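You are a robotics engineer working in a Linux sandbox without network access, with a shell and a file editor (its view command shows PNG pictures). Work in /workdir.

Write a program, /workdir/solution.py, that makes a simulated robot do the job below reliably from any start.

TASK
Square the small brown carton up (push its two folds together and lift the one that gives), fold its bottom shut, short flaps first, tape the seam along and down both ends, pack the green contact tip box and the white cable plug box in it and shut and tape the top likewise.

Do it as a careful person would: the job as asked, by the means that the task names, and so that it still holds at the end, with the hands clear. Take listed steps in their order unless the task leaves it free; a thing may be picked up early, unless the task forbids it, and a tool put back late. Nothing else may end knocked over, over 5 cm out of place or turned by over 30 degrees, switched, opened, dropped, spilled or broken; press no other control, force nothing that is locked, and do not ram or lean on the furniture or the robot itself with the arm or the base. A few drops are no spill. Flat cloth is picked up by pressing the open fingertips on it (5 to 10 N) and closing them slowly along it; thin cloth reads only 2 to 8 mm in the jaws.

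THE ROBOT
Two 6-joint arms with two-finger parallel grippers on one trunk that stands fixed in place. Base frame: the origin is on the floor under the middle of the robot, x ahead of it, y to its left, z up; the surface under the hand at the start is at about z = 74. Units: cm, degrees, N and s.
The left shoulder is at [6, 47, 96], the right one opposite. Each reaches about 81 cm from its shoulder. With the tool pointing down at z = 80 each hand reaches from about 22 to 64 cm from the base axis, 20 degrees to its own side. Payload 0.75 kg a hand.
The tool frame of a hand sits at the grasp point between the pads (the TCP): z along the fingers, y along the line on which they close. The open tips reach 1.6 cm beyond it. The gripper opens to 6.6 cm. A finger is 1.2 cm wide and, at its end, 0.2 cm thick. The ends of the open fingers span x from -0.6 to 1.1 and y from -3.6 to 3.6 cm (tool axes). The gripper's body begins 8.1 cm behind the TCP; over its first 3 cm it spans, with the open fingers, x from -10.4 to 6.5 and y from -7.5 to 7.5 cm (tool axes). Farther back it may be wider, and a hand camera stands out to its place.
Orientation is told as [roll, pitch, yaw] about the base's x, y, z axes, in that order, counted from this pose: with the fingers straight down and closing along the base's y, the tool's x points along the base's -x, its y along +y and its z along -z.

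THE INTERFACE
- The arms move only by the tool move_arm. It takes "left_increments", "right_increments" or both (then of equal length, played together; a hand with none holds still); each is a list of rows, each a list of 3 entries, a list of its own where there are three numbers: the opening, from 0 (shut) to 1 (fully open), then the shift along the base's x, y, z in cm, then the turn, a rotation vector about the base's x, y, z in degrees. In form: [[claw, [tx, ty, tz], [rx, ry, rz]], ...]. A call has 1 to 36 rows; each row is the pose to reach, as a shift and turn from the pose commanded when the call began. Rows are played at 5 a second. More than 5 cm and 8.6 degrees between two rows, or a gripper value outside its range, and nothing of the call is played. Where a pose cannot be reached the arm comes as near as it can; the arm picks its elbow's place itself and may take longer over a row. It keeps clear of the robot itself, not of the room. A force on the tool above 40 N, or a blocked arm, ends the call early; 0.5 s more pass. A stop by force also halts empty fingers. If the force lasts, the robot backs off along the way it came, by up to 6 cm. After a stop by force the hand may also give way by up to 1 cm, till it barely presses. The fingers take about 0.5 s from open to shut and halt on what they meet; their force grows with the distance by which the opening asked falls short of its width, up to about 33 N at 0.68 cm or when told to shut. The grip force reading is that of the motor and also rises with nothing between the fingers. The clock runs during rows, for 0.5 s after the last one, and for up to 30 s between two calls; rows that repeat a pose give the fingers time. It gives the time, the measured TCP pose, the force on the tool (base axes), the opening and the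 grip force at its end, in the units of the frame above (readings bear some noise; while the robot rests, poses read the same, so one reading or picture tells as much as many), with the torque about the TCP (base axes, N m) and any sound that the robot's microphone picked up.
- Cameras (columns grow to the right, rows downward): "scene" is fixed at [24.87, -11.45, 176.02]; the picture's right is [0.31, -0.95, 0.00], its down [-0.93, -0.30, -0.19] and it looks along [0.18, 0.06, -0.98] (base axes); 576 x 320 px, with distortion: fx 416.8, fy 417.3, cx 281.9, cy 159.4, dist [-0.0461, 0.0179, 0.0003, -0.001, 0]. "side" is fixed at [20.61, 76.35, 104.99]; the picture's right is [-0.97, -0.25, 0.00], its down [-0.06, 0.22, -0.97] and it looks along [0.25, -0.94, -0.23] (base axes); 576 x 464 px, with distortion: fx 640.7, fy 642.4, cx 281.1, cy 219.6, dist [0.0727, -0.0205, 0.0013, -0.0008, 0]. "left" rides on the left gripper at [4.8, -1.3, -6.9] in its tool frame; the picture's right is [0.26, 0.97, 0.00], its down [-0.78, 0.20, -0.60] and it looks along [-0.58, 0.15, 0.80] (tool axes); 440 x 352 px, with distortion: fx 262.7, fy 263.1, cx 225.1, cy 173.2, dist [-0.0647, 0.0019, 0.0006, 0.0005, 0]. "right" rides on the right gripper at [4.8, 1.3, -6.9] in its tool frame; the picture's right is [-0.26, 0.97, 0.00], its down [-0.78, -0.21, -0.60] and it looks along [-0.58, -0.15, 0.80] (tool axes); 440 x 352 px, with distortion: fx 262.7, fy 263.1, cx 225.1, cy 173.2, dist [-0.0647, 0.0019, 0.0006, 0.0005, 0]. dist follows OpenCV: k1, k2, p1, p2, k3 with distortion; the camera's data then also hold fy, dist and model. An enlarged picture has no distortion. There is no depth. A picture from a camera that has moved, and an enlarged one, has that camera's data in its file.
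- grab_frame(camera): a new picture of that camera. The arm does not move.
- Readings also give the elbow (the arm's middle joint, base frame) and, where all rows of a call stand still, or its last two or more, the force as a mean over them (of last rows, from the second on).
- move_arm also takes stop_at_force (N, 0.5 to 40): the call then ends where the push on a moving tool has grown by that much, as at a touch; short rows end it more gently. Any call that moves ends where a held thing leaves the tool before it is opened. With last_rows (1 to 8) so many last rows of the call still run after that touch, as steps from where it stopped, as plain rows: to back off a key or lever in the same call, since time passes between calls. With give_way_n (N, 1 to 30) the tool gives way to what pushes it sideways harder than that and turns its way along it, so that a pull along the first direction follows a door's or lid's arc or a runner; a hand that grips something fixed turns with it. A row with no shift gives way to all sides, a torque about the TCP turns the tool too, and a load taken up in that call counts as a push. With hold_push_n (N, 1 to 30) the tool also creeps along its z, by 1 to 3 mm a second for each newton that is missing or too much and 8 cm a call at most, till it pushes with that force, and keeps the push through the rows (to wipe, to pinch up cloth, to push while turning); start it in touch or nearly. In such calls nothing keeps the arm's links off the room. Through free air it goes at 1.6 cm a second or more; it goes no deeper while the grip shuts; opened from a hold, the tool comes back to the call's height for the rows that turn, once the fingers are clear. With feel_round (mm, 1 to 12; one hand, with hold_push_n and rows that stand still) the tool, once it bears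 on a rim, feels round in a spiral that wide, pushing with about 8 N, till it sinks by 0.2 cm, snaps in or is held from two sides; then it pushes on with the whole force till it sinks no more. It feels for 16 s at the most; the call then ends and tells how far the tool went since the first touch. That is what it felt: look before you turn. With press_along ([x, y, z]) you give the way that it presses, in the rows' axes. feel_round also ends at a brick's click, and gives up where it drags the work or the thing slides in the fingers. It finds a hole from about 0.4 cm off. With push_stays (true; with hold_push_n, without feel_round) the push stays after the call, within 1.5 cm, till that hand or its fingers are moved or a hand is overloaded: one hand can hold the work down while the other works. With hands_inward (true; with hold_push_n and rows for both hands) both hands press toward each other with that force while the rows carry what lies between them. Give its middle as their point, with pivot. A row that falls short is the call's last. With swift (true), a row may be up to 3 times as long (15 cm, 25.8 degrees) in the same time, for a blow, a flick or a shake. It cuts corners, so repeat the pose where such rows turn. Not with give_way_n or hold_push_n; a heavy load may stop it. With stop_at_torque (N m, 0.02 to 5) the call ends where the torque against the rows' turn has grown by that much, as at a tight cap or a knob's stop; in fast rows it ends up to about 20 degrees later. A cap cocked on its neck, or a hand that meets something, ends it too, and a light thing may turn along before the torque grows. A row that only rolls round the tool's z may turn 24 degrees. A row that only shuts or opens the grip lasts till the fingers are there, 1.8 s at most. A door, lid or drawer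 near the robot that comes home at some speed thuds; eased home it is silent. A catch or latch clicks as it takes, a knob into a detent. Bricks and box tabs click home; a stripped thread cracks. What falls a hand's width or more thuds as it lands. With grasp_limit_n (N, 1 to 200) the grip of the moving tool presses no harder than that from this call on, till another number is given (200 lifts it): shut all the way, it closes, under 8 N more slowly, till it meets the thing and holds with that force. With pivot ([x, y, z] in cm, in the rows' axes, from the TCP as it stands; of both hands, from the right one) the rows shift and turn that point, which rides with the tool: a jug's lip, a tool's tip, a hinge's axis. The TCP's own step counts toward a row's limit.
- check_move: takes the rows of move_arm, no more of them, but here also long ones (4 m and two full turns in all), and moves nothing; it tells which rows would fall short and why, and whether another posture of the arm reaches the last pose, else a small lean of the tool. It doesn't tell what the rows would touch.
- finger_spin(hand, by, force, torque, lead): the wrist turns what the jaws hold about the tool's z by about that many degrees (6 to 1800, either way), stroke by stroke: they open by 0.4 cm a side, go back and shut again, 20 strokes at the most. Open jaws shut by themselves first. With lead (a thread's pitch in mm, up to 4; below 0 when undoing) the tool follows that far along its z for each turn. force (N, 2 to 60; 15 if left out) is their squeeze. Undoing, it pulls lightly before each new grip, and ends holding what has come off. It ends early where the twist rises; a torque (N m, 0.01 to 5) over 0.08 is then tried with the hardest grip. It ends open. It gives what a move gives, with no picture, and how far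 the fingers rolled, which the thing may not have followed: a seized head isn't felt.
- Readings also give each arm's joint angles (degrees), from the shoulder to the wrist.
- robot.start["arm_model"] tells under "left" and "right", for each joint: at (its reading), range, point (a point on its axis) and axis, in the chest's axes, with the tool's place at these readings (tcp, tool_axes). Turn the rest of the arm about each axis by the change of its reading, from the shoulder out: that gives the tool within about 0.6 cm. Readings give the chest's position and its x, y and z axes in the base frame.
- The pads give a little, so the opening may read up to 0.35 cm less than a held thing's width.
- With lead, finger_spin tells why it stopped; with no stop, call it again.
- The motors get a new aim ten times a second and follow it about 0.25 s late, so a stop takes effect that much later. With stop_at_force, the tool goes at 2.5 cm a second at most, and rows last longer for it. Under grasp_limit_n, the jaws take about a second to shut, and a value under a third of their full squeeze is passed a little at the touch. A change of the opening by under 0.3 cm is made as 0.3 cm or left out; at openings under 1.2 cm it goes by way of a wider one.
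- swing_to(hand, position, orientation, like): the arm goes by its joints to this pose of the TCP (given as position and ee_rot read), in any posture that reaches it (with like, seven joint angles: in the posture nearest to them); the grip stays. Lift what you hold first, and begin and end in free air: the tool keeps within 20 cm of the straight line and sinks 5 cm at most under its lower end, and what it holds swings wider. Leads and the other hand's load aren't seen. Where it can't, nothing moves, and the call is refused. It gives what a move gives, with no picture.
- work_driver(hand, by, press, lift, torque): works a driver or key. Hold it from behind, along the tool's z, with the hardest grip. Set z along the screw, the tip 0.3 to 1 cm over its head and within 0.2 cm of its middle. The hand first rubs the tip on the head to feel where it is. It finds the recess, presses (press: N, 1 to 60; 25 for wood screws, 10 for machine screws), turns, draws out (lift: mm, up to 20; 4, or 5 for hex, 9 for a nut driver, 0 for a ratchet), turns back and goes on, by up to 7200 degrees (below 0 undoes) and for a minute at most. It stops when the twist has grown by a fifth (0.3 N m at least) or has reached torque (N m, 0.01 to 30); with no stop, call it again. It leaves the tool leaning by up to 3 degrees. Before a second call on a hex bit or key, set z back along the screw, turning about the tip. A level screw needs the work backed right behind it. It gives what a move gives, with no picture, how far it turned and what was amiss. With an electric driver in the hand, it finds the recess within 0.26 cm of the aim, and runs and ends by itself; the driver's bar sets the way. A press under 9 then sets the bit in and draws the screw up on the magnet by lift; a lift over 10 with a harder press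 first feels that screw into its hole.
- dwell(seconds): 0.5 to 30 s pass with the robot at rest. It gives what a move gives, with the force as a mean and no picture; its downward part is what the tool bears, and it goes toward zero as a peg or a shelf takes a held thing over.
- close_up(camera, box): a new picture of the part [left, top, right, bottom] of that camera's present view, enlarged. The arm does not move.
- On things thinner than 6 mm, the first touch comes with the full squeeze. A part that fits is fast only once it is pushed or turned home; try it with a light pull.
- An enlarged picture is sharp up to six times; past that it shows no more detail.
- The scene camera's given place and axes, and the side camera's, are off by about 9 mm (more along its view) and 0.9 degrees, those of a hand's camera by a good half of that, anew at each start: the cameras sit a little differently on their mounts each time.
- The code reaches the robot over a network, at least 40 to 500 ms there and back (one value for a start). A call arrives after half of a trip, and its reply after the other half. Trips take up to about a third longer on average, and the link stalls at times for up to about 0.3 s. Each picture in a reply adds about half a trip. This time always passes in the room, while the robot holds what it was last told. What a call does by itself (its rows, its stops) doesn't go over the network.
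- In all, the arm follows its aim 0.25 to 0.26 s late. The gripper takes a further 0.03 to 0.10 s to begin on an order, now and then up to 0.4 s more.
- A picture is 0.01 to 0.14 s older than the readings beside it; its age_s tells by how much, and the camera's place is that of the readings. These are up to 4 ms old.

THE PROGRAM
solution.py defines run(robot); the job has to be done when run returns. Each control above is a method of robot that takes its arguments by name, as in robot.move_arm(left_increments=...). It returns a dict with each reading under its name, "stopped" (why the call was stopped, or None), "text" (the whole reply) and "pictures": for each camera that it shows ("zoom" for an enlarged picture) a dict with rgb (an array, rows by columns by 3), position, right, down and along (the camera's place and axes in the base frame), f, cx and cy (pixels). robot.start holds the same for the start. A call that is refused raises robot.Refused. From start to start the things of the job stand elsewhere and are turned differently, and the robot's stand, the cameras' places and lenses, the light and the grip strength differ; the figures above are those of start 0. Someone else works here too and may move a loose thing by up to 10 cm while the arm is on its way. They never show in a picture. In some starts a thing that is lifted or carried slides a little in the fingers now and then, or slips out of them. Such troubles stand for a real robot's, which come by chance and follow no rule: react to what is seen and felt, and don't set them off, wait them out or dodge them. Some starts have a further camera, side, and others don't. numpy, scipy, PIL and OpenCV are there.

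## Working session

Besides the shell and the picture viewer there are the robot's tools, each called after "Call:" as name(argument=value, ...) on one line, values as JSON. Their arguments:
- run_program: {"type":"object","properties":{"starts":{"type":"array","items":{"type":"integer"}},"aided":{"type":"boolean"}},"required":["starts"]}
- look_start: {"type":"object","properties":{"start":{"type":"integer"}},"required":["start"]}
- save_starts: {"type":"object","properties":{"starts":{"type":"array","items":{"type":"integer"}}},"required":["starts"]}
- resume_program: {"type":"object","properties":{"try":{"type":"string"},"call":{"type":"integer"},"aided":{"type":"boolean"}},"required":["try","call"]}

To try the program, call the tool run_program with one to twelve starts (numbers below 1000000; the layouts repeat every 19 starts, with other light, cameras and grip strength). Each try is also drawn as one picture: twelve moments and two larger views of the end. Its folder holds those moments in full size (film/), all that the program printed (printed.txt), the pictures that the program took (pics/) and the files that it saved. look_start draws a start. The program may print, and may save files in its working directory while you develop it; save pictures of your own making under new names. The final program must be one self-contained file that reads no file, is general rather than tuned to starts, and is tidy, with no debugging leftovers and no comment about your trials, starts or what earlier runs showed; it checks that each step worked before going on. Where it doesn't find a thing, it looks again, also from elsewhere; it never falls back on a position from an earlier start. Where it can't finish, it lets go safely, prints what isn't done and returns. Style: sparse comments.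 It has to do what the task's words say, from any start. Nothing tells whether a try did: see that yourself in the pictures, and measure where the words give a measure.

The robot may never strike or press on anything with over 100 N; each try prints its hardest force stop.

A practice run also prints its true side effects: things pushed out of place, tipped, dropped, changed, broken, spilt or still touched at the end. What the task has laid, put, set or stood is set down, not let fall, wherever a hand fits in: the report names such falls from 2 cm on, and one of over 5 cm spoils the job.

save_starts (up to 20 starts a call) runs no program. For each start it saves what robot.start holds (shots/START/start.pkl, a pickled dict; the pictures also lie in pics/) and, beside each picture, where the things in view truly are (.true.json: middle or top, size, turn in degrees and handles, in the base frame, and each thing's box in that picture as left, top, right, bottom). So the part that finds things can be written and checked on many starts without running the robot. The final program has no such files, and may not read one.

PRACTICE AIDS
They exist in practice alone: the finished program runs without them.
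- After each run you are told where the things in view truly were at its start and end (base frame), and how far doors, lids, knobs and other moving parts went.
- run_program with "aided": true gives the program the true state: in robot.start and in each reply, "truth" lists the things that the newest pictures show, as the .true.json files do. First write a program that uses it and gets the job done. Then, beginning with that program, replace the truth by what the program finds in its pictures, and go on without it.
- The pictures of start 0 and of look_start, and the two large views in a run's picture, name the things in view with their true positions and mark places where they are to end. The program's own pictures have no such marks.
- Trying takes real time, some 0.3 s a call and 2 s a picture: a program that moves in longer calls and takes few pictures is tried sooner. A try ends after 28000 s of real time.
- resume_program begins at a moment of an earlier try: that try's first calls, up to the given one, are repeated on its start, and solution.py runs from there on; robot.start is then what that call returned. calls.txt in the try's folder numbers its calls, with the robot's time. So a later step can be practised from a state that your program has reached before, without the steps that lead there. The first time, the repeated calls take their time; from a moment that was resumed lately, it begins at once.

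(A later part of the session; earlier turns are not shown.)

```bash
cd /workdir && cat src/e_flaps.py src/f_tape.py
```

```text
    def stand_up(self):
        """Pinch the upper bottom flap and with it turn the carton bottom up, onto the work place."""
        hand = self.right

        def path(turn, slant):
            yaw, poses = self.places[FLAT][2], []
            start, end = on_table(self.places[FLAT], 8.85), on_table(self.work_place, 18)
            for done in np.linspace(0, 1, 13):
                tilt, over = min(135 * done, 90), max(done - 0.25, 0) / 0.75
                M = rot(Z, yaw + 90 + (self.work_place[2] - yaw + turn) * over) @ rot(Y, tilt)
                middle = start + (end - start) * vec(over, over, min(tilt / 30, 1))
                poses.append(Pose(middle + M @ vec(-12.2, 0, 8.7), M @ aim(slant, 90, -90)))
            return [shifted(backed(poses[0], 5), 2.2 * Z, OPEN), *poses, shifted(poses[-1], -4.6 * Z)]

        self.rest(self.left)
        _, grip, *carry, down = self.approach(FLAT, lambda: {hand: hand.choose(
            path(turn, slant) for turn in (-180, 0) for slant in (25, 15, 35, 45))})[hand]
        self.arms.move({hand: grip}, 1.5)
        self.arms.settle(hand)
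        self.arms.grip(hand, 0)
        probe(f"pinched {hand.width}", True)
        hand.load = (1.1 * Z, 10 * Z)
        self.arms.move({hand: carry})
        probe(f"carried {hand.width}", True)
        self.arms.move({hand: [down] * 2}, 0.8)
        hand.load = None
        self.arms.grip(hand, 4)
        self.arms.move({hand: backed(down, 6)})
        self.carton, self.floor = UPTURNED, 104
        self.places[UPTURNED] = vec(*self.work_place, 5, 0, 0, 0)
        self.rest(hand)
        self.look(UPTURNED)

    # ------------------------------------------------------------ folding the flaps

    def on_rim(self, along, across, up):
        """A point told from the middle of the carton's opening: to the right, away and up."""
        place = self.places[self.carton]
        return on_table(place, self.carton.size[2] + up) + rot(Z, place[2]) @ vec(along + across * sin(place[3]), across, 0)

    def toward(self, azimuth, lean, roll=0):
        return aim(self.places[self.carton][2] + azimuth, lean, roll)

    def pinch(self, hand, plan):
        """Take a flap between the fingers; plan() gives paths from before it. Returns the rest of the one chosen."""
        _, grip, *rest = self.approach(self.carton, lambda: {hand: hand.choose(plan())})[hand]
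        self.arms.move({hand: grip}, 1.5)
        self.arms.settle(hand)
        if not 0.1 < self.arms.grip(hand, 0) < 0.6:
            raise Trouble("missed the flap")
        probe(f"pinched {hand.width}", True)
        self.idle.remove(hand)
        return rest

    def unpinch(self, hand, opening):
        self.arms.grip(hand, opening)
        self.arms.move({hand: backed(hand.goal, 6.5)})
        self.idle.append(hand)

    def is_at(self, target):
        return (np.abs(self.places[self.carton][:3] - target) < vec(1.2, 1.5, 3)).all()

    def bring(self, hand, target):
        """Slide the carton to a place by the flap that the hand holds."""
        for _ in range(3):
            self.look(self.carton)
            if self.is_at(target):
                return
            self.arms.move({hand: [self.carried(self.carton, hand.goal, target)] * 2}, 1.2, 3)
            self.places[self.carton][:3] = target

    def twist_short_flap(self):
        """Paths that grip the left short flap from above and twist it inward."""
        yaw, skew = self.places[self.carton][2:4]
        for lean in (25, 35, 15):
            turns = [rot(Z, yaw - skew * (1 - angle / 60)) @ rot(Y, angle) for angle in (0, 25, 40, 55)]
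            poses = [Pose(self.on_rim(-12.15, 0, 0) + turn @ vec(0, 1.5, 6.8), turn @ aim(90, lean)) for turn in turns]
            yield [backed(poses[0], 6.5, 4.6)] + poses

    def about_crease(self, side, pose, angle):
        """A pose turned inward about the crease of the far (1) or near (-1) long flap."""
        crease, turn = self.on_rim(0, 8.65 * side, 0), rot(heading(self.places[self.carton][2]), side * angle)
        return Pose(crease + turn @ (pose.p - crease), turn @ pose.R)

    def pinch_long_flap(self, side, target):
        """The left hand takes a long flap by its left end, in a way that lets it twist it and slide the carton."""
        def paths():
            for lean in (75, 85):
                grip = Pose(self.on_rim(-9.5, 8.65 * side, 6), self.toward(0, lean))
                twists = [self.about_crease(side, grip, angle) for angle in (0, 40, 80, 40)]
                moved = [self.carried(self.carton, pose, target) for pose in twists]
                yield [backed(grip, 6.5, 4.6), *([grip, *moved] if side > 0 else [*twists, *moved[:1:-1]])]

        self.pinch(self.left, paths)

    def brace(self):
        """An open sleeve shears at any push, unless a short flap leans in between the long ones."""
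        twists = self.pinch(self.right, self.twist_short_flap)
        self.arms.move({self.right: twists + twists[-1:]}, turn=4)
        probe("twisted", True)
        self.arms.move({self.right: twists[::-1]}, turn=4)
        self.unpinch(self.right, 3)
        self.places[self.carton][3] /= 2
        probe("braced", True)

    def at_short_flap(self, hand, angle, radius, across, swing, off=0.0):
        """Shut fingertips on the short flap at the hand's own end; leaning so, the gripper passes the long flaps' ends."""
        R = self.toward(90 + 90 * hand.side - swing, 48)
        along, up = 12.15 - radius * sin(angle) + (0.2 + off) * cos(angle), radius * cos(angle) + (0.2 + off) * sin(angle)
        corner = vec(np.interp(angle, (30, 50), (-0.6, 1.1)), 0, TIP)
        return Pose(self.on_rim(hand.side * along, across, up) - R @ corner, R, 0)

    def short_stroke(self, hand, first, last):
        def path(swing):
            stroke = [self.at_short_flap(hand, angle, radius, np.interp(angle, (40, 90), (first, last)), swing)
                      for angle, radius in SHORT_STROKE]
            before = self.at_short_flap(hand, 0, 5.5, first, swing, 2.5)
            return [shifted(before, 6 * Z), before, *stroke, stroke[-1], backed(stroke[-1], 9), shifted(before, 6 * Z)]

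        return hand.choose(map(path, (12, 20, 5)))

    def crease_short_flap(self, hand, path):
        """Bend it as far in as it goes; it springs back to a little above level."""
        self.arms.move({hand: path[1]})
        self.arms.settle(hand, within=0.4)
        self.arms.move({hand: path[2:5]}, 1.2)
        probe(F(), True)
        self.arms.move({hand: path[5:-2]}, 1.2)
        probe(F(), True)
        self.arms.move({hand: path[-2:]})
        probe(F(), True)

    def crease_left_flap(self):
        left, right = self.left, self.right
        paths = self.approach(self.carton, lambda: {
            left: self.short_stroke(left, -2.5, -2.5),
            right: right.choose([self.at_short_flap(right, 0, up, -2.5, swing, off) for up, off in ((11, 4), (1, 2.5), (1, 0))]
                                for swing in (12, 20, 30))})
        self.arms.move({right: paths[right][1:]}, 1.5)
        self.crease_short_flap(left, paths[left])
        self.arms.move({right: paths[right][1::-1]})
        self.places[self.carton][3] = 0

    def twist(self, side, grip, *angles):
        self.arms.move({self.left: [shifted(self.about_crease(side, grip, angle), -Z) for angle in angles]}, turn=4)
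        probe("twisted", True)

    def over_short_flaps(self, along, up):
        """Tilted so, the open right hand has a fingertip on the left short flap and a finger's back on the right one."""
        R = rot(heading(self.places[self.carton][2] + 90), 31) @ self.toward(90, 20)
        return Pose(self.on_rim(along, 1.2, up) - R @ vec(0.25, 3.5 * np.sign(R[2, 1]), TIP), R, OPEN)

    def onto_long_flap(self, side):
        """The right fingertips come down on a long flap so squarely that they also hold the carton in place."""
        across = heading(self.places[self.carton][2] + 90)
        return self.right.choose([by_tip(self.on_rim(6, 3.5 * side, up), rot(across, tilt) @ self.toward(90, lean), 0)
                                  for up in (11, 5, 1.9, 0.3)] for tilt, lean in ((15, 0), (15, 8), (25, 8), (35, 8)))

    def take_over(self, side, grip, path):
        """The right hand takes a long flap from the left one, so flat that pressing it does not shove the carton."""
        self.twist(side, grip, 60, 80, 80)
        self.arms.move({self.right: path[:2]})
        self.arms.move({self.right: [path[2]] * 2}, 1.0, push={self.right: (-3 * Z, TIP * Z)})
        probe("taken" + F(), True)
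        self.twist(side, grip, 72)
        self.unpinch(self.left, 1.8)
        self.idle.remove(self.right)
        self.arms.press({self.right: path[3]}, {self.right: (-9 * Z, TIP * Z)}, 0.8)
        probe("pressed" + F(), True)

    def crease_flaps(self):
        """A long flap only passes over the short ones while both are held level."""
        left, right = self.left, self.right
        self.find(self.carton)
        self.pinch_long_flap(1, self.work_place)
        self.bring(left, self.work_place)
        grip = left.goal
        path = self.short_stroke(right, 6, 3.5)
        self.arms.travel({right: path}, self.floor)
        self.crease_short_flap(right, path)
        clear, *down = (self.over_short_flaps(*step) for step in ((-6.2, 13), (-6.2, 5), (-5.8, 2), (-5.5, -1.2)))
        onto = self.onto_long_flap(1)
        self.arms.travel({right: [clear, *down, clear, *onto]}, self.floor)
        self.arms.move({right: down[0]})
        self.arms.move({right: down[1:]}, 1.2)
        probe("both" + F(), True)
        self.twist(1, grip, 25, 45, 45)
        self.arms.move({right: [down[1], clear, onto[0]]}, 1.8)
        self.take_over(1, grip, onto)
        self.places[self.carton][4:] = 90, 0, 90

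        self.pinch_long_flap(-1, self.tape_place)
        grip = left.goal
        self.twist(-1, grip, 25, 40, 60, 80, 80, 60)
        self.arms.move({right: onto[2::-1], left: self.about_crease(-1, grip, 40)}, 1.5)
        self.idle.append(right)
        self.rest(right)
        self.places[self.carton][4:6] = 35
        self.bring(left, self.tape_place)

    def fold_long_flaps(self):
        """The right hand takes the near flap over; the left folds the far one and ends up holding both."""
        left, right = self.left, self.right
        onto = self.onto_long_flap(-1)
        self.arms.travel({right: onto}, self.floor)
        self.take_over(-1, self.about_crease(-1, left.goal, -40), onto)
        self.places[self.carton][5:] = 90
        path = self.approach(self.carton, lambda: {left: left.choose(
            [by_corner(self.on_rim(-3, across - OPEN / 2, up), self.toward(0, lean), OPEN) for across, up in LONG_STROKE]
            for lean in (45, 35, 52))})[left]
        self.arms.move({left: path[1:]}, 1.0, push={left: (-9 * Z, TIP * Z)})
        probe("down" + F(), True)
        self.arms.move({right: onto[1::-1]})
        probe("shut" + F(), True)
        self.places[self.carton][4] = 90
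        self.idle = [right]

    # ------------------------------------------------------------ taping

    def gun_grip(self):
        turn = rot(Z, self.places[GUN][2])
        return Pose(on_table(self.places[GUN]) + turn @ GUN_HOLD.p, turn @ GUN_HOLD.R, 5.3)

    def take_gun(self):
        hand = self.right
        for _ in range(TRIES):
            self.find(GUN)
            grip = self.approach(GUN, lambda: {hand: [shifted(self.gun_grip(), vec(-2, 0, 9), 5.3), self.gun_grip()]})[hand][1]
            self.arms.move({hand: shifted(grip, 4.5 * Z)})
            self.arms.settle(hand)
            self.arms.move({hand: [grip] * 2}, 1.0)
            probe("gun", True)
            if 1.9 < self.arms.grip(hand, 0) < 2.35:
                hand.load = (2.5 * Z, vec(4, 1, 0) @ GUN_HOLD.R)
                hand.outline = np.vstack([OUTLINE, (block((-18.4, 11.6), (-7.3, 5.3), (-1, 5.3)) - GUN_HOLD.p) @ GUN_HOLD.R])
                self.idle.remove(hand)
                return
            self.arms.grip(hand, 5.3)
            self.arms.move({hand: shifted(grip, 7 * Z)})
        raise Trouble("cannot take hold of the tape gun")

    def look_at_gun(self):
        """Show the gun's side to the overhead camera, to see how it has drooped and slid in the fingers."""
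        def hold(x):
            return Pose(GUN_HOLD.p + vec(x[2], 0, x[3]), from_rotvec((0, x[0], x[1])).T @ GUN_HOLD.R)

        def solids(x):
            return [tool.p + (corners - hold(x).p) @ hold(x).R @ tool.R.T for corners in GUN.solids]

        start = vec(7, 0, 0, 0)
        for aside, yaw in ((-46, 0), (-52, -15), (-42, -30)):
            self.arms.travel({self.right: Pose(vec(self.work_place[0] + 3, aside, 89), rot(Z, yaw) @ rot(X, 65) @ GUN_HOLD.R)}, 80)
            tool = self.right.at
            view = self.eyes.place(self.eyes.shoot_round(solids(start)))
            x, unsure, fitting = fit_outlines(lambda x: ([view], [solids(x)]), start, vec(6, 4, 0.6, 0.4), [GUN.colour], 3)
            log("  hold", x, unsure, fitting)
            if fitting > 0.7 and unsure[0] < 1:
                self.gun_hold = hold(x)
                return
        raise Trouble("cannot see the tape gun in the hand")

    def put_gun_back(self):
        hand, grip = self.right, self.gun_grip()
        self.arms.travel({hand: [shifted(grip, 4 * Z), grip]}, self.floor)
        self.arms.settle(hand)
        self.arms.press({hand: shifted(grip, -0.2 * Z)}, speed=0.8)
        hand.load, hand.outline = None, OUTLINE
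        self.arms.grip(hand, 5.3)
        self.arms.move({hand: shifted(grip, 7 * Z)})
        self.idle.append(hand)
        self.rest(hand)
        probe('taped', True)

    def roller_at(self, along, up, lean):
        """The gun is pulled from right to left, head down, its handle leading."""
        back = heading(self.places[self.carton][2])
        across = np.cross(back, Z)
        gun = rot(back, self.gun_tilt) @ rot(across, lean) @ np.column_stack([-Z, back, across])
        return Pose(self.on_rim(along, 0, up) + gun @ (self.gun_hold.p - ROLLER), gun @ self.gun_hold.R)

    def lead_roller(self, way):
        self.arms.move({self.right: [self.roller_at(*step) for step in way]}, 1.0, 4)
        gshow(way[-1])

    def roll(self, way, along, up):
        """Roll tape on with a push along and up. It is heard coming off the roll; if not, go on a little, then deeper."""
        force = along * heading(self.places[self.carton][2]) + up * Z
        push = {self.right: (force, (ROLLER - self.gun_hold.p) @ self.gun_hold.R)}
        ahead = deeper = 0
        for last, step in zip(way[:1] + way, way):
            while True:
                heard = len(self.arms.heard)
                pose = self.roller_at(*(step + ahead * np.subtract(step, last)))
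                self.arms.move({self.right: [shifted(pose, deeper * unit(force))] * 2}, 1.0, 4, push)
                gshow((step, ahead, round(deeper, 1)))
                if "rip" in self.arms.heard[heard:]:
                    break
                if step != last and not ahead:
                    ahead = 0.4
                elif deeper < 1.5:
                    deeper += 0.4
                else:
                    raise Trouble("the tape does not take")

    def anchor(self):
        """Hold the carton down beside the seam, out of the gun's way."""
        hand = self.left
        path = hand.choose([by_corner(self.on_rim(-9, 6.5, up), self.toward(azimuth, lean), 0) for up in (4, 0.3)]
                           for lean in (55, 45) for azimuth in (-50, -42, -58))
        self.arms.press({hand: shifted(hand.goal, 2 * Z)})
        self.arms.travel({hand: path}, self.on_rim(0, 0, 3)[2])
        self.arms.press({hand: path[1]}, {hand: (-13 * Z, TIP * Z)})
        probe("anchor" + F(), True)

    def lay_tape(self):
        self.look(self.carton)
        self.look_at_gun()
        for self.gun_tilt in (3, 6, 9, 12):
            path = [self.roller_at(*step) for step in TO_WALL + UP_WALL + OVER_EDGE + RIGHT_HALF + LEFT_HALF + ROUND_EDGE + DOWN_WALL + CUT]
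            if self.right.plan(path)[0] > 5:
                break
        log("  tilt", self.gun_tilt, self.right.plan(path)[0])
        self.arms.travel({self.right: path}, 84)
        self.lead_roller(TO_WALL)
        self.arms.settle(self.right)
        self.roll(UP_WALL, -6, 1)
        self.lead_roller(OVER_EDGE)
        self.roll(RIGHT_HALF, -2, -7)
        self.anchor()
        self.roll(LEFT_HALF, -2, -7)
        self.lead_roller(ROUND_EDGE)
        self.roll(DOWN_WALL, 6, -1)
        self.lead_roller(CUT)
        self.arms.press({self.left: shifted(self.left.goal, 4 * Z)})
        self.idle.append(self.left)
        self.floor = self.on_rim(0, 0, 4)[2]
        self.rest(self.left)
```

```bash
cd /workdir && cat src/g_pack.py src/dev_head.py dev/order.py dev/b.py dev/s.sh dev/mockall.sh
```

```text
    # ------------------------------------------------------------ packing

    def at_end_wall(self, hand, place, height, roll=None, back=0.0):
        """Fingertips on the hand's own end wall: spread and square to it they hold, shut and aslant they are a pivot."""
        inward = -hand.side * heading(place[2])
        if roll is None:
            R = rot(inward, -45 * (hand is self.right)) @ aim(bearing(inward), 55)
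        else:
            R = rot(inward, roll) @ aim(bearing(inward), 90 - 8 * cos(roll))
        contact = on_table(place, height) - (12.35 + back + 0.6 * abs(R[:, 0] @ inward)) * inward
        return Pose(contact - TIP * R[:, 2], R, 0 if roll is None else 6)

    def clamp(self, driver, way):
        """Take the carton between the hands along way(), a list of places, heights and rolls of the driving hand."""
        hands = (self.left, self.right)

        def poses(step, back=0.0, up=0.0):
            place, height, roll = step
            return {hand: self.at_end_wall(hand, place, height + up, roll if hand is driver else None, back) for hand in hands}

        def paths():
            steps = [poses(way()[0], 4, 3), *map(poses, way()), poses(way()[-1], 3, 3)]
            return {hand: [step[hand] for step in steps] for hand in hands}

        self.approach(self.carton, paths)
        self.arms.move(poses(way()[0], 1.8))
        self.arms.settle(*hands)
        self.places[self.carton][:2] -= 0.7 * driver.side * heading(self.places[self.carton][2])[:2]
        steps = way()
        self.arms.move({driver: poses(steps[0])[driver]}, 0.8)
        for part in [steps[:1] * 2] + [steps[i:i + 4] for i in range(1, len(steps), 4)]:
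            push = {hand: (-13 * hand.side * heading(part[-1][0][2]), TIP * Z) for hand in hands}
            self.arms.move({hand: [poses(step)[hand] for step in part] for hand in hands}, 1.2, 5, push)
            cshow(f"clamp {part[-1][2]:.0f}")
        self.arms.move({hand: [poses(steps[-1], *away)[hand] for away in ((0.5, 0), (3, 0), (3, 3))] for hand in hands}, 1.0)
        self.places[self.carton][:3] = steps[-1][0]

    def turn_upright(self):
        def slide():
            start = self.places[UPTURNED][:3]
            return [(start + (self.pack_place - start) * done, 13.5, 0) for done in np.linspace(0, 1, 9)]

        def roll():
            start = self.places[UPTURNED][:3]
            return [(start + (self.pack_place - start) * done,
                     np.interp(done, (0, 0.1, 0.2, 0.7, 0.95, 1), (11.15, 14, 16, 16, 10, 7.3)), 180 - sense * 180 * done)
                    for done in np.linspace(0, 1, 21)]

        self.look(UPTURNED)
        if not self.is_at(self.pack_place):
            self.clamp(self.left, slide)
        sense = np.sign(self.right.q[4])
        self.clamp(self.right, roll)
        self.carton, self.floor = UPRIGHT, 96
        self.places[UPRIGHT] = vec(*self.pack_place, 0, 0, 0, 0)
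        self.find(UPRIGHT)

    def pack_box(self, box, tilt):
        """The gripper only just fits the opening, so it is tilted to set a box down at one side."""
        hand = self.left
        lean = self.pick_box(box, (20, 12, 26))

        def path():
            R = rot(heading(self.places[UPRIGHT][2]), tilt) @ self.toward(0, lean)
            down = Pose(self.on_rim(0.5, 9.2 * sin(tilt), 0), R)
            down = shifted(down, (TABLE + 2 * BOARD - hand.lowest(down)) * Z)
            aside = np.sign(tilt) * heading(self.places[UPRIGHT][2] + 90)
            return {hand: [Pose(self.on_rim(-2.5, 0, 10.5 + box.size[2]), self.toward(0, lean + 5))] + [
                shifted(down, up * Z + off * aside) for up, off in ((11, 0.5), (6, 0.5), (4, -0.3), (1.5, -0.3), (0, 0))]}

        above, *entry, down = self.approach(UPRIGHT, path)[hand]
        self.arms.move({hand: entry[0]})
        self.arms.settle(hand)
        probe("entry" + F(), True)
        self.arms.move({hand: entry[1:3]}, 1.2)
        probe("entry" + F(), True)
        self.arms.press({hand: down}, {hand: (-3 * Z, TIP * Z)}, 0.8)
        probe("down" + F(), True, 'left')
        hand.load, hand.outline = None, OUTLINE
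        self.arms.grip(hand, OPEN)
        self.arms.move({hand: [*entry[::-1], above]}, 1.5)
        probe("out" + F(), True, 'left')
        log(things(self.arms.robot.truth).get(box.name))

    def pack(self):
        for box, tilt in ((GREEN_BOX, 22), (WHITE_BOX, -18)):
            self.pack_box(box, tilt)
        self.rest(self.left)
        self.look(UPRIGHT)
# ---- dev
import json, pickle, base64, time, traceback, zlib
np.set_printoptions(precision=2, suppress=True, linewidth=200)
MOCK=globals().get('MOCK',False)
def log(*a):
    open('log.txt','a').write(' '.join(f'{x:.2f}' if isinstance(x,(float,np.floating)) else str(x) for x in a)+'\n')
class Spy:
    "counts calls, logs odd replies"
    def __init__(s,robot,n=0): s.r=robot; s.n=n; s.start=robot.start; s.Refused=robot.Refused; s.truth=robot.start.get('truth'); s.last={}
    def __getattr__(s,name):
        if name.startswith('__'): raise AttributeError(name)
        def f(**kw):
            try: r=getattr(s.r,name)(**kw)
            except s.r.Refused as e:
                log('  refused',name,str(e)[:200]); s.n+=1; raise
            s.n+=1
            if r.get('truth'): s.truth=r['truth']
            if name in('move_arm','swing_to','dwell'):
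                s.last=r
                extra=[l for l in r['text'].split('\n') if l and not l.startswith(('clock','left_','right_','chest','left joints','right joints','stops so far'))]
                if extra and not MOCK: log('  >>',s.n,' | '.join(extra)[:200])
            return r
        return f
def things(t):
    if isinstance(t,dict): t=t.get('things',t)
    return {x['name'].replace('small brown carton','c').replace(' bottom flap','B').replace(' top flap','T').replace(' wall','W').replace('c ','').strip():x for x in t or []}
def tell(t,skip=('bus bar','shirt','cloth','leaflet','box','gun','rag','towel','inside')):
    T=things(t); W=[T[n]['now'] if n!='backW' else 180-T[n]['now'] for n in ('leftW','rightW','backW') if n in T]
    return (f'W{W[0]:.1f} ' if W else '')+' '.join(f"{n}:{x['now']:.0f}" if 'now' in x else f"{n}:{x.get('centre',x.get('top'))} y{x.get('yaw')} t{x.get('tilt')}" for n,x in sorted(T.items()) if not any(k in n for k in skip) and abs(x.get('now',2))>1.5 and n[-1]!='W')
JOB=None
def errs(h): return f"{h.name[0]}{h.at.p-h.goal.p}"
def probe(tag,pic=False,cam='scene'):
    r=JOB.arms.robot
    if pic: r.grab_frame(camera=cam)
    log('  ',r.n,tag,errs(JOB.left),errs(JOB.right),tell(r.truth) if pic else '')
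_travel=Arms.travel
def _travel2(self,paths,*a,**k):
    _travel(self,paths,*a,**k)
    for h in paths:
        d=np.abs(h.q-h.motors-h.offsets).max()
        if d>8: log('  !! posture',self.robot.n,h.name,h.q,h.motors)
Arms.travel=_travel2
_cal=Eyes.calibrate
def _cal2(self,shots,places):
    pickle.dump({'shots':[(s[0],{k:v for k,v in s[1].__dict__.items() if k!='colours'},s[2]) for s in shots],'places':list(places.values())},open('cal.pkl','wb'))
    ok=_cal(self,shots,places); log('  cal',ok,len(shots),self.arms.left.offsets,self.arms.right.offsets); return ok
Eyes.calibrate=_cal2
TN={'flat carton':'c','carton':'c','tape gun':'red tape gun'}
_loc=Eyes.locate
def true_place(thing,truth):
    T=things(truth); t=T.get(TN.get(thing.name,thing.name))
    if not t or 'centre' not in t: return None
    c=vec(*t['centre'])
    if thing is GUN: c=c+rot(Z,t['yaw'])@vec(3.45,1.07,0)
    if isinstance(thing,Carton):
        W=[T[n]['now'] if n!='backW' else 180-T[n]['now'] for n in ('leftW','rightW','backW') if n in T] or [90]
        c=c+8.68*heading(t['yaw']+(W[0] if thing is UPTURNED else -90))
    return vec(c[0],c[1],t['yaw'])
def _loc2(self,thing,guess,views,*a,**k):
    p=_loc(self,thing,guess,views,*a,**k); t=true_place(thing,self.arms.robot.truth); e=''
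    if t is not None and p is not None: e=np.r_[p[:2]-t[:2],wrap(p[2]-t[2],180)].round(1)
    if not MOCK and (isinstance(thing,Carton) or thing is GUN or p is None):
        pickle.dump((thing.name,thing.size[2],guess,[{k:v for k,v in w.__dict__.items() if k!='colours'} for w in views],self.arms.robot.truth),open(f'loc_{self.arms.robot.n}.pkl','wb'))
    log('  see',self.arms.robot.n,thing.name[:5],len(views),p.round(1) if p is not None else f'None near {guess.round()}',e); return p
Eyes.locate=_loc2
NAMED={n:v for n,v in globals().items() if isinstance(v,Thing)}
def dump(job):
    hs=[{k:(tuple(v) if isinstance(v,Pose) else v) for k,v in h.__dict__.items()} for h in (job.left,job.right)]
    o=job.eyes.overhead[1]; o={k:(v[:1,:1] if k=='rgb' else v) for k,v in o.__dict__.items() if k!='colours'}
    inv={v:n for n,v in NAMED.items()}
    d={k:(tuple(v) if isinstance(v,Pose) else v) for k,v in job.__dict__.items() if k not in('arms','eyes','left','right','places')}; d['idle']=[h.name for h in job.idle]; d['carton']=inv[job.carton]
    return zlib.compress(pickle.dumps((hs,job.eyes.corrections,o,{inv[t]:p for t,p in job.places.items()},d,job.arms.robot.n)))
def restore(robot,b):
    hs,cor,o,pl,d,n=pickle.loads(zlib.decompress(b)); job=Job.__new__(Job); job.floor=95; job.__dict__.update({k:(Pose(*v) if k=='gun_hold' else v) for k,v in d.items()}); job.places={NAMED[k]:v for k,v in pl.items()}
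    if FLAT in job.places and len(job.places[FLAT])==3: job.places[FLAT]=vec(*job.places[FLAT],2)
    A=job.arms=Arms.__new__(Arms); A.robot=Spy(robot,n); A.heard=''
    for x in hs:
        h=Hand.__new__(Hand); h.outline=OUTLINE; h.in_step=True; h.__dict__.update({k:(Pose(*v) if k in('reading','command','goal') else v) for k,v in x.items()}); setattr(A,h.name,h); setattr(job,h.name,h)
    job.idle=[getattr(job,n) for n in d.get('idle',('left','right'))]; job.carton=NAMED[d.get('carton','FLAT')]
    if 'idle' not in d: job.work_place=vec(job.work_place[0],-15,-66)
    if 'tape_place' not in d: job.tape_place=vec(job.work_place[0],-16,-48)
    E=job.eyes=Eyes.__new__(Eyes); E.arms=A; E.corrections=cor; v=View.__new__(View); v.__dict__.update(o); E.overhead=('scene',v,None); return job
def mark(name):
    JOB.arms.robot.dwell(seconds=0.5)
    open(f'state_{name}.bin','wb').write(dump(JOB)); log('MARK',name,JOB.arms.robot.n)
def pick(robot):
    S=robot.start
    if 'arm_model' in S and S.get('clock',0)==0: return next((p for p in PLANS if not p[1]),PLANS[0])
    def far(p):
        hs,_,o,*_=pickle.loads(zlib.decompress(base64.b64decode(p[1])))
        if 'left_joint angles' in S: return sum(np.abs(np.delete(S[h['name']+'_joint angles'],2)-h['motors']).sum() for h in hs)
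        c=vec(*next(iter(S['pictures'].values()))['position']); return min(np.linalg.norm(c-o['position']),*(np.linalg.norm(c-h['reading'][0]) for h in hs))
    return min((p for p in PLANS if p[1]),key=far)
def run(robot):
    global JOB,STATE
    STEPS,STATE=pick(robot)
    JOB=restore(robot,base64.b64decode(STATE)) if STATE else Job(Spy(robot))
    try:
        for i,s in enumerate(STEPS):
            t0=time.process_time(); eval(s if "(" in s else s+"()",globals(),{n:getattr(JOB,n) for n in dir(JOB)})
            mark(''.join(c for c in s if c.isalnum() or c=='_')+('T' if JOB.carton is UPRIGHT and s not in('pack','turn_upright') else ''))
            if s=='survey': log('  lay',JOB.edge,JOB.flat_place,JOB.work_place,JOB.pack_place)
    except Exception as e: log('FAILED',traceback.format_exc()[-500:] if not isinstance(e,Trouble) else str(e)+' @ '+'>'.join(f.name for f in traceback.extract_tb(e.__traceback__)[2:]))
if MOCK:
    def _sq(self): self.break_open(); self.bend_over()
    Job.square_up=_sq
    def _cb(self):
        for b in BOXES*2: self.places[b]=self.rooms_for(b)[0]
        for i,b in ((6,GREEN_BOX),(7,WHITE_BOX)): w=self.arms.robot.r.world; w[i]=(b.at(self.places[b])[0],w[i][1])
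    Job.mock_clear=_cb
    def _lg(self): self.gun_hold=Pose(GUN_HOLD.p,rot(Y,-11)@GUN_HOLD.R); self.arms.travel({self.right: Pose(vec(self.work_place[0] + 3, -46, 89),rot(X, 65) @ GUN_HOLD.R)}, 80)
    Job.look_at_gun=_lg
    _gl=Job.glance
    Job.glance=lambda self,thing,*h: _gl(self,thing,*h) if thing in BOXES and not STATE else True
    _se=Job.search
    Job.search=lambda self,thing: self.places[thing] if thing in self.places and (STATE or thing is not FLAT and thing not in BOXES) else _se(self,thing)
def F():
    r=JOB.arms.robot.last or JOB.arms.robot.start; return f" F l{vec(*r['left_ft_force']).round()} r{vec(*r['right_ft_force']).round()}"
def rec(tag=''):
    r=JOB.arms.robot.last
    for h in (JOB.left,JOB.right):
        q=h.solve(h.command,h.motors)
        if q is not None: open('dq.txt','a').write(json.dumps([h.name,str(tag),(q-h.motors).tolist(),h.motors.tolist(),list(r[h.name+'_ft_force']),list(r[h.name+'_moment']),h.lag.tolist()])+'\n')
def gshow(tag,cam='scene'):
    r=JOB.arms.robot; h=JOB.right; F_=F(); r.grab_frame(camera=cam); T=things(r.truth); g=T.get('red tape gun')
    if MOCK or not g or 'centre' not in g: log('  ',r.n,tag,errs(h),F_); return
    C=vec(*g['centre']); H=vec(*g['handles'][0]); G=h.at.R@GUN_HOLD.R.T; d=vec(9.35,1.65,0.1)
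    def f(x):
        M=Rotation.from_rotvec(x).as_matrix()@G; e=[*((M@d-(C-H))/0.06),(np.degrees(np.arccos(M[2,2]))-g['tilt'])/0.4,*(G.T@x/vec(.02,.2,.2))]
        e.append(np.hypot(M[0,0],M[1,0])*wrap(bearing(M[:,0])-g['yaw'])/0.4); return e
    x=least_squares(f,np.zeros(3)).x; M=Rotation.from_rotvec(x).as_matrix()@G; P=H+M@vec(23.15,-3.3,0)
    c=true_place(JOB.carton,r.truth) if 'c' in T else JOB.places[JOB.carton]
    if JOB.carton is UPRIGHT: pass
    yaw=c[2]+180*round((JOB.places[JOB.carton][2]-c[2])/180)
    log('  ',r.n,tag,'roller',((P-on_table(c,JOB.carton.size[2]))@rot(Z,yaw)).round(1),'dev',(G.T@np.degrees(x)).round(),'e',(h.at.p-h.goal.p).round(1),'w',h.width,'c',c.round(1))
def cshow(tag):
    r=JOB.arms.robot; f=F(); r.grab_frame(camera='scene'); T=things(r.truth); c=T.get('c',{})
    log('  ',r.n,tag,errs(JOB.left),errs(JOB.right),f,c.get('centre'),c.get('yaw'),c.get('tilt'))
CL="crease_left_flap crease_flaps fold_long_flaps take_gun lay_tape put_gun_back".split()
ALL="survey clear_boxes square_up stand_up brace".split()+CL+["turn_upright","pack"]+CL
NAMES=ALL[:-len(CL)]+[c+'T' for c in CL]
#!/usr/bin/env python3
"""b.py 'steps' | 'steps@run:mark' ...  ('...' in steps = the rest of the job); -m also dry-runs"""
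import sys,base64,glob,os,subprocess
os.chdir('/workdir')
CL="crease_left_flap crease_flaps fold_long_flaps take_gun lay_tape put_gun_back".split()
exec(open('dev/order.py').read())
args=[a for a in sys.argv[1:] if a!='-m']
head=''.join(open(f).read() for f in sorted(glob.glob('src/[a-z]_*.py'))+['src/dev_head.py']+glob.glob('/tmp/extra.py'))
def expand(steps,mark):
    o=[]; i=NAMES.index(mark)+1 if mark else 0
    for s in steps.split():
        if s=='...': o+=ALL[i:]
        elif s.startswith('..'): j=NAMES.index(s[2:])+1; o+=ALL[i:j]; i=j
        else: o.append(s)
    return o
plans=[]
for a in args:
    steps,_,at=a.partition('@'); state=None; st=0; mark=None
    if at:
        run,mark=at.split(':'); d=glob.glob('runs/'+run.replace('/','_start'))[0]; state=base64.b64encode(open(f'{d}/state_{mark}.bin','rb').read())
        print('resume',d[5:],[l for l in open(d+'/log.txt') if l.startswith('MARK '+mark+' ')][-1].split()[2]); st=int(d.split('start')[1])
    plans.append((expand(steps,mark if mark in NAMES else None),state,st))
if '-m' in sys.argv:
    for p in plans:
        open('solution.py','w').write(head+f'PLANS = {[p[:2]]}\n')
        out=subprocess.run(['python3','dev/mock.py',str(p[2]%19)],capture_output=True,text=True); L=[l[:220] for l in (out.stdout+out.stderr).splitlines() if l and not l.startswith(('  ','MARK'))]
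        print('\n'.join(L[:3]+L[3:][-6:]))
open('solution.py','w').write(head+f'PLANS = {[p[:2] for p in plans]}\n'); subprocess.run(['python3','-m','py_compile','solution.py'])
#!/bin/bash
# s.sh run [n] : last marks and failure of each start of a run
cd /workdir; for d in $(ls -d runs/${1}_*/ | sort -V); do echo "== $d $(grep ^MARK $d/log.txt | tail -1)"; grep -v "^MARK" $d/log.txt | tail -${2:-3} | cut -c1-${W:-200}; done
#!/bin/bash
# mockall.sh starts... : dry-run the whole job (two at a time), then build the whole job for real
cd /workdir; dev/b.py "survey mock_clear $(python3 -c "exec(open('dev/order.py').read());print(*ALL[2:])")"
printf '%s\n' "$@" | xargs -P2 -I{} sh -c 'MD=/tmp/mock{} python3 dev/mock.py {} 2>&1 | grep -v "^  [^!]\|^MARK\|^$" | cut -c1-220 | tail -8'
dev/b.py ...
```

```bash
cd /workdir && cat runs/092_start1/log.txt | cut -c1-210
```

```text
  see 5 flat  2 [ 50.3  -9.4 -72.7] [ 2.  -0.6 -0.7]
  see 7 white 2 [ 60.4  13.3 -87.1] [ 2.  -0.8 -0.1]
  see 9 green 2 [48.7 13.  57.2] [ 2.  -0.8  0.2]
  cal True 15 [-0.97 -0.16  0.05  2.32 -0.46  0.63] [ 0.24  0.19 -0.05 -1.22 -1.2  -2.36]
  see 42 tape  2 [ 60.2 -54.2 -17.5] 
MARK survey 45
  lay 36.33 [ 48.33  -8.79 -90.  ] [ 47.33 -15.   -68.  ] [ 47.33   3.49 -80.  ]
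  see 47 white 1 [ 58.6  14.  -86.1] [ 0.2 -0.1  0.9]
   53 lifted 5.45 l[-0.15 -0.29 -0.06] r[0.06 0.01 0.4 ] 
  see 58 white 1 [ 60.8  19.9 -84.9] [ 0.2 -0.1  0.1]
  see 60 green 1 [47.  13.8 57.7] [ 0.3 -0.   0.7]
   66 lifted 4.97 l[0.29 0.02 0.53] r[0.06 0.01 0.4 ] 
  see 71 green 1 [  42.1   25.4 -120.1] [ 0.3 -0.1 -0.1]
MARK clear_boxes 73
  see 76 flat  2 [ 48.8  -8.9 -72.2   1.7] [ 0.5 -0.1 -0.2]
   80 drag l[-0.27 -0.13 -0.05] r[-0.38  0.25  0.03] 
  see 82 flat  1 [ 47.5  -8.5 -83.1   1.7] [ 0.4 -0.2 -0.1]
  see 85 flat  2 [ 47.5  -8.5 -82.9   1.6] [ 0.4 -0.2  0.1]
   89 drag l[-0.33 -0.12 -0.08] r[-0.25  0.31  0.07] 
  see 91 flat  1 [ 48.   -8.2 -87.4   1.7] [ 0.5 -0.2  0.6]
  see 95 flat  3 [ 48.   -8.1 -87.4   2.2] [ 0.5 -0.1  0.6]
   104 2  F l[-9. 17. 13.] r[-4. -5. -0.] l[-0.09  0.16  0.01] r[ 0.    1.14 -0.09] W2.0 c:[47.1, -6.7, 74.2] y-87.0 t0
   106 2  F l[-5. 15. 11.] r[ -6. -14.   2.] l[0.03 0.14 0.02] r[0.16 0.06 0.12] W2.0 c:[47.4, -6.7, 74.2] y-87.0 t0
   108 8  F l[-5. 15. 11.] r[  0. -12.  -3.] l[ 0.05  0.13 -0.03] r[ 0.05 -0.02 -0.13] W2.0 c:[47.3, -6.7, 74.7] y-87.0 t2
   110 18  F l[-4. 15. 11.] r[ -1. -14.  -2.] l[ 0.06  0.15 -0.04] r[ 0.21 -0.43 -0.12] W2.0 c:[47.3, -6.7, 75.5] y-87.0 t6
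   112 32  F l[-3. 12. 12.] r[ -1. -20.   0.] l[ 0.06  0.15 -0.04] r[ 0.54 -1.4   0.12] W2.0 c:[47.4, -6.5, 76.7] y-87.0 t12
   114 55  F l[2. 6. 9.] r[ -5. -11.   6.] l[0.12 0.34 0.05] r[0.23 0.01 0.07] W55.1 c:[47.4, -6.7, 74.4] y-87.0 t1
   116 74  F l[-6. 12. 18.] r[-3. -8.  9.] l[0.22 0.59 0.16] r[0.15 0.07 0.23] W74.5 c:[47.3, -6.4, 74.5] y-87.0 t2
   119 free l[-0.31  0.37 -0.81] r[ 0.02 -0.17  0.2 ] W15.8 c:[47.1, -6.4, 74.2] y-88.0 t0
  see 121 flat  2 [ 47.6  -6.5 -87.5  16.1] [ 0.5 -0.1  0.5]
  see 125 flat  3 [ 47.6  -6.5 -87.5  15.7] [ 0.5 -0.1  0.5]
   131 21  F l[-7. 13. 10.] r[ 1. -1. -2.] l[ 0.04 -0.37 -0.03] r[-0.68  1.37 -0.34] W24.7 c:[47.2, -5.7, 74.2] y-88.0 t0
   133 40  F l[ 8. -4.  1.] r[-0. -1. -3.] l[-0.07 -0.49  0.04] r[-0.45  1.14 -0.54] W41.1 c:[47.2, -6.0, 74.4] y-87.0 t1
   135 59  F l[4. 1. 5.] r[ 4. -5.  0.] l[-0.06 -0.36  0.14] r[-0.23  0.13 -0.48] W52.9 c:[47.2, -5.8, 75.1] y-87.0 t3
   137 78  F l[-1.  6. 12.] r[ -6. -10.   7.] l[-0.04 -0.08  0.17] r[ 0.01 -0.15 -1.04] W72.5 c:[47.2, -5.6, 74.6] y-87.0 t1
   139 97  F l[-2.  8. 14.] r[-5. -5. 20.] l[-0.   -0.02  0.17] r[-0.23  0.49 -0.77] W97.7 c:[47.2, -5.6, 74.5] y-87.0 t2
   142 over F l[ 4. -2. -4.] r[-4.  2. 17.] l[-0.38 -0.04 -0.23] r[-0.21  0.73 -0.59] W109.2 c:[47.2, -5.5, 74.2] y-87.0 t0
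  >> 143 stopped in row 4 (right hand): the held thing left the tool; the commanded pose is now the measured one
   145 over F l[2. 1. 0.] r[-1. -0. -4.] l[0. 0. 0.] r[-0.2  -0.33 -1.64] W128.7 c:[47.3, -7.9, 74.2] y-87.0 t0
   147 over F l[0. 0. 0.] r[-5. -5.  2.] l[-0.06  0.01 -0.04] r[-0.01 -0.24 -0.91] W135.0 c:[47.5, -7.0, 74.2] y-87.0 t0
   149 over F l[ 1.  1. -0.] r[-7. -9. 18.] l[-0.06  0.01 -0.04] r[ 0.51 -0.05  0.64] W135.0 c:[47.9, -5.6, 74.2] y-86.0 t0
   154 free l[ 0.1  -0.15  0.65] r[ 0.45 -0.06  1.01] W85.2 c:[47.7, -5.6, 74.2] y-87.0 t0
  see 156 flat  2 [ 48.1  -5.7 -86.8  85.3] [ 0.4 -0.1  0.2]
MARK square_up 157
  see 164 flat  2 [ 48.1  -5.6 -86.7  85.1] [0.4 0.  0.3]
   169 pinched 0.27 l[ 0.01  0.04 -0.19] r[-0.05  0.13  0.53] W85.1 c:[47.0, -5.4, 74.7] y-87.0 t2
   172 carried 0.25 l[ 0.03  0.05 -0.22] r[-0.22 -0.04  0.5 ] W85.1 backB:-3 c:[54.1, -11.3, 91.5] y112.0 t87
  see 177 carto 1 [ 46.4 -14.  -67.7   4.7  -0.6   1.    0.9] [0.2 0.3 0.3]
MARK stand_up 178
  see 181 carto 2 [ 46.3 -14.  -67.9   4.6  -1.1   1.7   0.6] [ 0.3 -0.4  0.1]
   186 pinched 0.25 l[ 0.03  0.01 -0.28] r[ 0.15 -0.29  0.31] W85.0 c:[54.5, -11.5, 87.7] y112.0 t90
   188 twisted l[ 0.03  0.01 -0.28] r[ 0.07 -0.06  0.38] W87.5 c:[54.4, -10.4, 87.6] y114.0 t90 rightB:50
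   192 braced l[ 0.05  0.02 -0.31] r[ 0.07 -0.28 -0.25] W85.0 c:[54.4, -10.5, 87.6] y115.0 t90 rightB:24
MARK brace 193
  see 197 carto 3 [ 46.6 -13.5 -65.2   5.   -0.2   0.3  -0.4] [ 0.4 -0.1 -0.2]
   201  F l[-2.  4.  8.] r[ 7. -4. -1.] l[-0.08 -0.11  0.67] r[ 0.01 -0.29 -0.58] W86.0 backB:-3 c:[54.5, -10.7, 87.7] y115.0 t90 rightB:61
   203  F l[ 2. -2.  5.] r[ 5.  0. -1.] l[-0.03 -0.25  0.28] r[-0.08 -0.04 -0.47] W87.5 c:[53.3, -9.5, 88.4] y112.0 t91 rightB:117 rightT:2
   205  F l[-1.  1. -4.] r[ 5. -1. -2.] l[-0.19 -0.03 -0.37] r[-0.11  0.04 -0.39] W87.3 c:[52.4, -6.9, 87.6] y109.0 t90 rightB:61
MARK crease_left_flap 207
  see 210 carto 2 [ 44.6  -9.8 -71.4   2.3  -0.4  -1.    3.1] [ 0.4 -0.1 -0.4]
  see 215 carto 2 [ 44.6  -9.8 -71.2   2.4  -0.1  -1.4   3.2] [ 0.5 -0.5 -0.2]
   220 pinched 0.25 l[0.   0.07 0.47] r[-0.18 -0.17 -0.08] W87.3 c:[52.5, -6.9, 87.7] y109.0 t90 rightB:61
  see 221 carto 1 [ 44.8  -9.7 -71.4   2.6   0.8  -2.6   3.2] [ 0.6 -0.4 -0.4]
  see 223 carto 1 [ 47.2 -14.8 -68.3   2.9   1.   -2.6   3.2] [ 0.7 -0.4 -0.3]
   227  F l[-5.  5.  1.] r[12. -2.  4.] l[0.03 0.   0.37] r[ 0.62 -0.78  0.48] W87.1 backT:2 c:[54.2, -12.0, 87.6] y108.0 t90 frontT:-2 leftB:56 rightB:61
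   229  F l[-4.  3.  1.] r[1. 2. 9.] l[-0.13 -0.18  0.45] r[-0.03  0.48  0.62] W87.7 c:[54.2, -12.1, 87.6] y109.0 t90 leftB:119 rightB:61
   231  F l[-2.  2.  1.] r[-9. -0. -2.] l[-0.22 -0.26  0.45] r[ 0.06 -0.17 -0.27] W87.7 c:[54.4, -12.1, 87.6] y111.0 t90 leftB:62 rightB:61
   235 both F l[-0. -2.  1.] r[-0.  4. 10.] l[-0.1  -0.2   0.41] r[-0.21  0.45  0.69] W92.1 c:[54.9, -11.9, 87.6] y113.0 t90 leftB:94 rightB:94
   237 twisted l[-0.25 -0.16  1.64] r[-0.26  0.53  0.48] W92.1 c:[54.8, -11.8, 87.7] y114.0 t90 frontB:42 leftB:96 rightB:97
   240 twisted l[ 0.03 -0.12  2.32] r[ 0.11 -0.18 -0.22] W92.1 c:[55.1, -12.0, 88.0] y111.0 t90 frontB:70 frontT:3 leftB:88 rightB:89
   243 taken F l[ 2. -4. 14.] r[-4. -3. 20.] l[ 0.15 -0.02  2.24] r[ 0.15 -0.31  1.05] W92.1 backT:-2 c:[55.3, -11.9, 88.0] y112.0 t90 frontB:70 frontT:3 leftB:88 rightB:89
   245 twisted l[-0.26 -0.26  1.31] r[ 0.22 -0.36  0.48] W92.1 c:[55.1, -11.7, 87.6] y113.0 t90 frontB:71 leftB:88 rightB:89
   249 pressed F l[ 3. -5. -4.] r[ 4.  1. 29.] l[-0.01  0.11  0.14] r[-0.09  0.16 -0.23] W91.4 c:[54.9, -10.8, 87.6] y114.0 t90 frontB:90 frontT:2 leftB:90 rightB:90
  see 252 carto 2 [ 47.5 -14.9 -66.    1.   90.   -1.4  90. ] [ 0.5 -0.3  0. ]
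   256 pinched 0.25 l[-0.   -0.23  0.05] r[-0.08  0.12 -0.18] W91.4 c:[54.9, -10.8, 87.6] y114.0 t90 frontB:90 frontT:2 leftB:90 rightB:90
   258 twisted l[ 0.1  -0.19  0.96] r[-0.1   0.14 -0.22] W91.6 backB:60 c:[54.9, -10.9, 87.6] y114.0 t90 frontB:90 frontT:2 leftB:90 rightB:90
  see 261 carto 1 [ 46.9 -15.  -66.6  -0.2  50.5  39.2  90. ] [ 0.4 -0.   0.4]
  see 263 carto 1 [ 47.6 -12.9 -48.3   1.6  53.8  39.8  90. ] [ 0.4 -0.2 -0.3]
MARK crease_flaps 264
   267 twisted l[-0.32 -0.37  1.99] r[-0.23  0.13  0.41] W89.6 backB:70 c:[53.8, -6.6, 87.9] y135.0 t90 frontB:51 leftB:88 rightB:89
   270 taken F l[ 1. -2. 16.] r[ 5.  2. 19.] l[ 0.01 -0.12  1.98] r[0.17 0.4  0.09] W89.2 backB:71 c:[54.1, -6.4, 87.9] y135.0 t90 frontB:51 frontT:2 leftB:88 rightB:89
   272 twisted l[ 0.06 -0.06  1.08] r[ 0.1   0.33 -0.22] W88.7 backB:72 c:[54.1, -6.6, 87.7] y134.0 t90 frontB:51 frontT:2 leftB:88 rightB:89
   276 pressed F l[ 3. -6. -3.] r[ 5.  1. 27.] l[-0.26 -0.06 -0.53] r[ 0.04  0.35 -0.1 ] W88.7 backB:90 c:[53.9, -6.8, 87.6] y134.0 t90 frontB:51 leftB:90 rightB:90
  see 281 carto 2 [ 47.7 -12.8 -46.    4.7  50.9  90.   95.7] [ 0.3 -0.1 -0. ]
   283 down F l[ 3. -4. 23.] r[ 2. -1. 25.] l[ 0.   -0.2  -0.42] r[ 0.03  0.22 -0.15] W88.6 backB:90 c:[53.8, -6.8, 87.6] y134.0 t90 frontB:90 leftB:90 rightB:90
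   285 shut F l[ 2. -3. 25.] r[-7. -3. -3.] l[ 0.   -0.19 -0.35] r[-0.05  0.05 -0.63] W88.6 backB:90 backT:3 c:[53.7, -7.0, 87.6] y134.0 t90 frontB:90 leftB:90 rightB:90
MARK fold_long_flaps 286
  see 289 tape  2 [ 60.2 -54.2 -17.8] 
  see 292 tape  1 [ 59.9 -53.9 -16.1] [ 0.2 -0.  -0.1]
   297 gun l[-0.21 -0.34 -0.3 ] r[ 0.51 -0.09  0.49] W88.6 backB:90 backT:3 c:[53.7, -7.0, 87.6] y134.0 t90 frontB:90 leftB:90 rightB:90
MARK take_gun 299
  see 300 carto 1 [ 47.6 -12.9 -46.2   1.   90.   90.   95.7] [ 0.3  0.  -0.2]
  hold [15.7  -0.51  0.01  0.18] [0.67 3.27 0.07 0.03] 0.75
  tilt 6 6.43
  >> 305 stopped in row 19 (right hand): the held thing left the tool; the commanded pose is now the measured one
   309 (15.5, -4.5, 8) roller [ 18.4  -0.3 -10.6] dev [-2. 10.  0.] e [ 0.1 -0.2 -0.7] w 2.18 c [ 45.4 -11.9 128. ]
   313 ((13.5, -4.5, 8), 0, 0) roller [ 14.3   0.  -10. ] dev [-2. 10.  1.] e [-0.8  1.3 -0. ] w 2.18 c [ 45.4 -11.9 128. ]
   315 ((13.5, -4.5, 8), 0, 0.4) roller [14.   0.  -9.9] dev [-2. 10.  0.] e [-0.7  1.3  0. ] w 2.18 c [ 45.4 -11.9 128. ]
   317 ((13.5, -4.5, 8), 0, 0.8) roller [14.  -0.  -9.8] dev [-2. 10.  1.] e [-0.6  1.2 -0. ] w 2.18 c [ 45.4 -11.9 128. ]
   319 ((13.5, -4.5, 8), 0, 1.2) roller [14.1  0.  -9.8] dev [-2. 10.  1.] e [-0.5  1.   0. ] w 2.18 c [ 45.4 -11.9 128. ]
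   321 ((13.5, -4.5, 8), 0, 1.6) roller [14.  -0.1 -9.7] dev [-2. 11.  1.] e [-0.5  0.9  0. ] w 2.18 c [ 45.4 -11.9 128. ]
FAILED the tape does not take @ lay_tape>roll
```

```bash
cd /workdir && for s in 4 7; do echo == $s; sed -n '/MARK fold_long_flaps/,$p' runs/092_start$s/log.txt | cut -c1-230; done; ls runs/092_start1 runs/092_start1/film; ls runs/092_start1/pics | tail -40 | grep png
```

```text
== 4
MARK fold_long_flaps 282
  see 285 tape  2 [ 55.9 -68.4  -2.4] 
  see 287 tape  1 [ 55.9 -68.6  -1.7] [-1.  -0.9 -0.7]
   290 gun l[-0.18 -0.23 -0.22] r[-0.04 -0.03 -0.2 ] W87.8 backB:90 backT:4 c:[45.5, -9.4, 87.6] y135.0 t90 frontB:90 leftB:90 rightB:90
MARK take_gun 292
  see 293 carto 1 [ 38.7 -15.6 -46.1   2.2  90.   90.   91.4] [-0.5 -0.3 -1.1]
  >> 294 stopped in row 12 (right hand): the held thing left the tool; the commanded pose is now the measured one
FAILED a thing slipped out of the fingers @ lay_tape>look_at_gun>_travel2>travel>move>play
== 7
MARK fold_long_flaps 288
  see 291 tape  2 [ 56.3 -47.1   8.2] [-0.1 -0.7 -1.8]
  see 294 tape  1 [ 55.9 -46.9  10.2] [-0.6 -0.5  0.2]
   298 gun l[-0.24 -0.24 -0.64] r[ 0.11  0.26 -0.02] W87.7 backB:90 backT:4 c:[45.9, -10.0, 87.6] y133.0 t90 frontB:90 leftB:90 rightB:90
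MARK take_gun 300
  see 301 carto 1 [ 39.1 -15.7 -47.6   0.9  90.   90.   90.3] [-0.2 -0.1 -0.6]
  hold [ 2.3  -3.9   0.3   0.12] [0.36 1.81 0.06 0.03] 0.90
  tilt 3 25
  >> 305 stopped in row 17 (right hand): the arm was blocked; the commanded pose is now the measured one
FAILED the arm was stopped: stopped in row 17 (right hand): the arm was blocked; the commanded pose is now the measured one @ lay_tape>_travel2>travel>move>play
runs/092_start1:
cal.pkl
calls.txt
film
film.png
loc_177.pkl
loc_181.pkl
loc_197.pkl
loc_210.pkl
loc_215.pkl
loc_221.pkl
loc_223.pkl
loc_252.pkl
loc_261.pkl
loc_263.pkl
loc_281.pkl
loc_289.pkl
loc_292.pkl
loc_300.pkl
loc_42.pkl
log.txt
pics
printed.txt
solution.py
state_brace.bin
state_clear_boxes.bin
state_crease_flaps.bin
state_crease_left_flap.bin
state_fold_long_flaps.bin
state_square_up.bin
state_stand_up.bin
state_survey.bin
state_take_gun.bin

runs/092_start1/film:
00_0s.png
01_91s.png
02_179s.png
03_236s.png
04_305s.png
05_360s.png
06_394s.png
07_444s.png
08_467s.png
09_518s.png
10_531s.png
11_534s.png
294_scene.png
297_scene.png
299_scene.png
303_scene.png
307_left.png
308_zoom.png
310_scene.png
312_scene.png
315_scene.png
316_zoom.png
319_right.png
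324_scene.png
327_zoom.png
330_zoom.png
337_scene.png
341_scene.png
343_scene.png
345_scene.png
347_scene.png
349_scene.png
```

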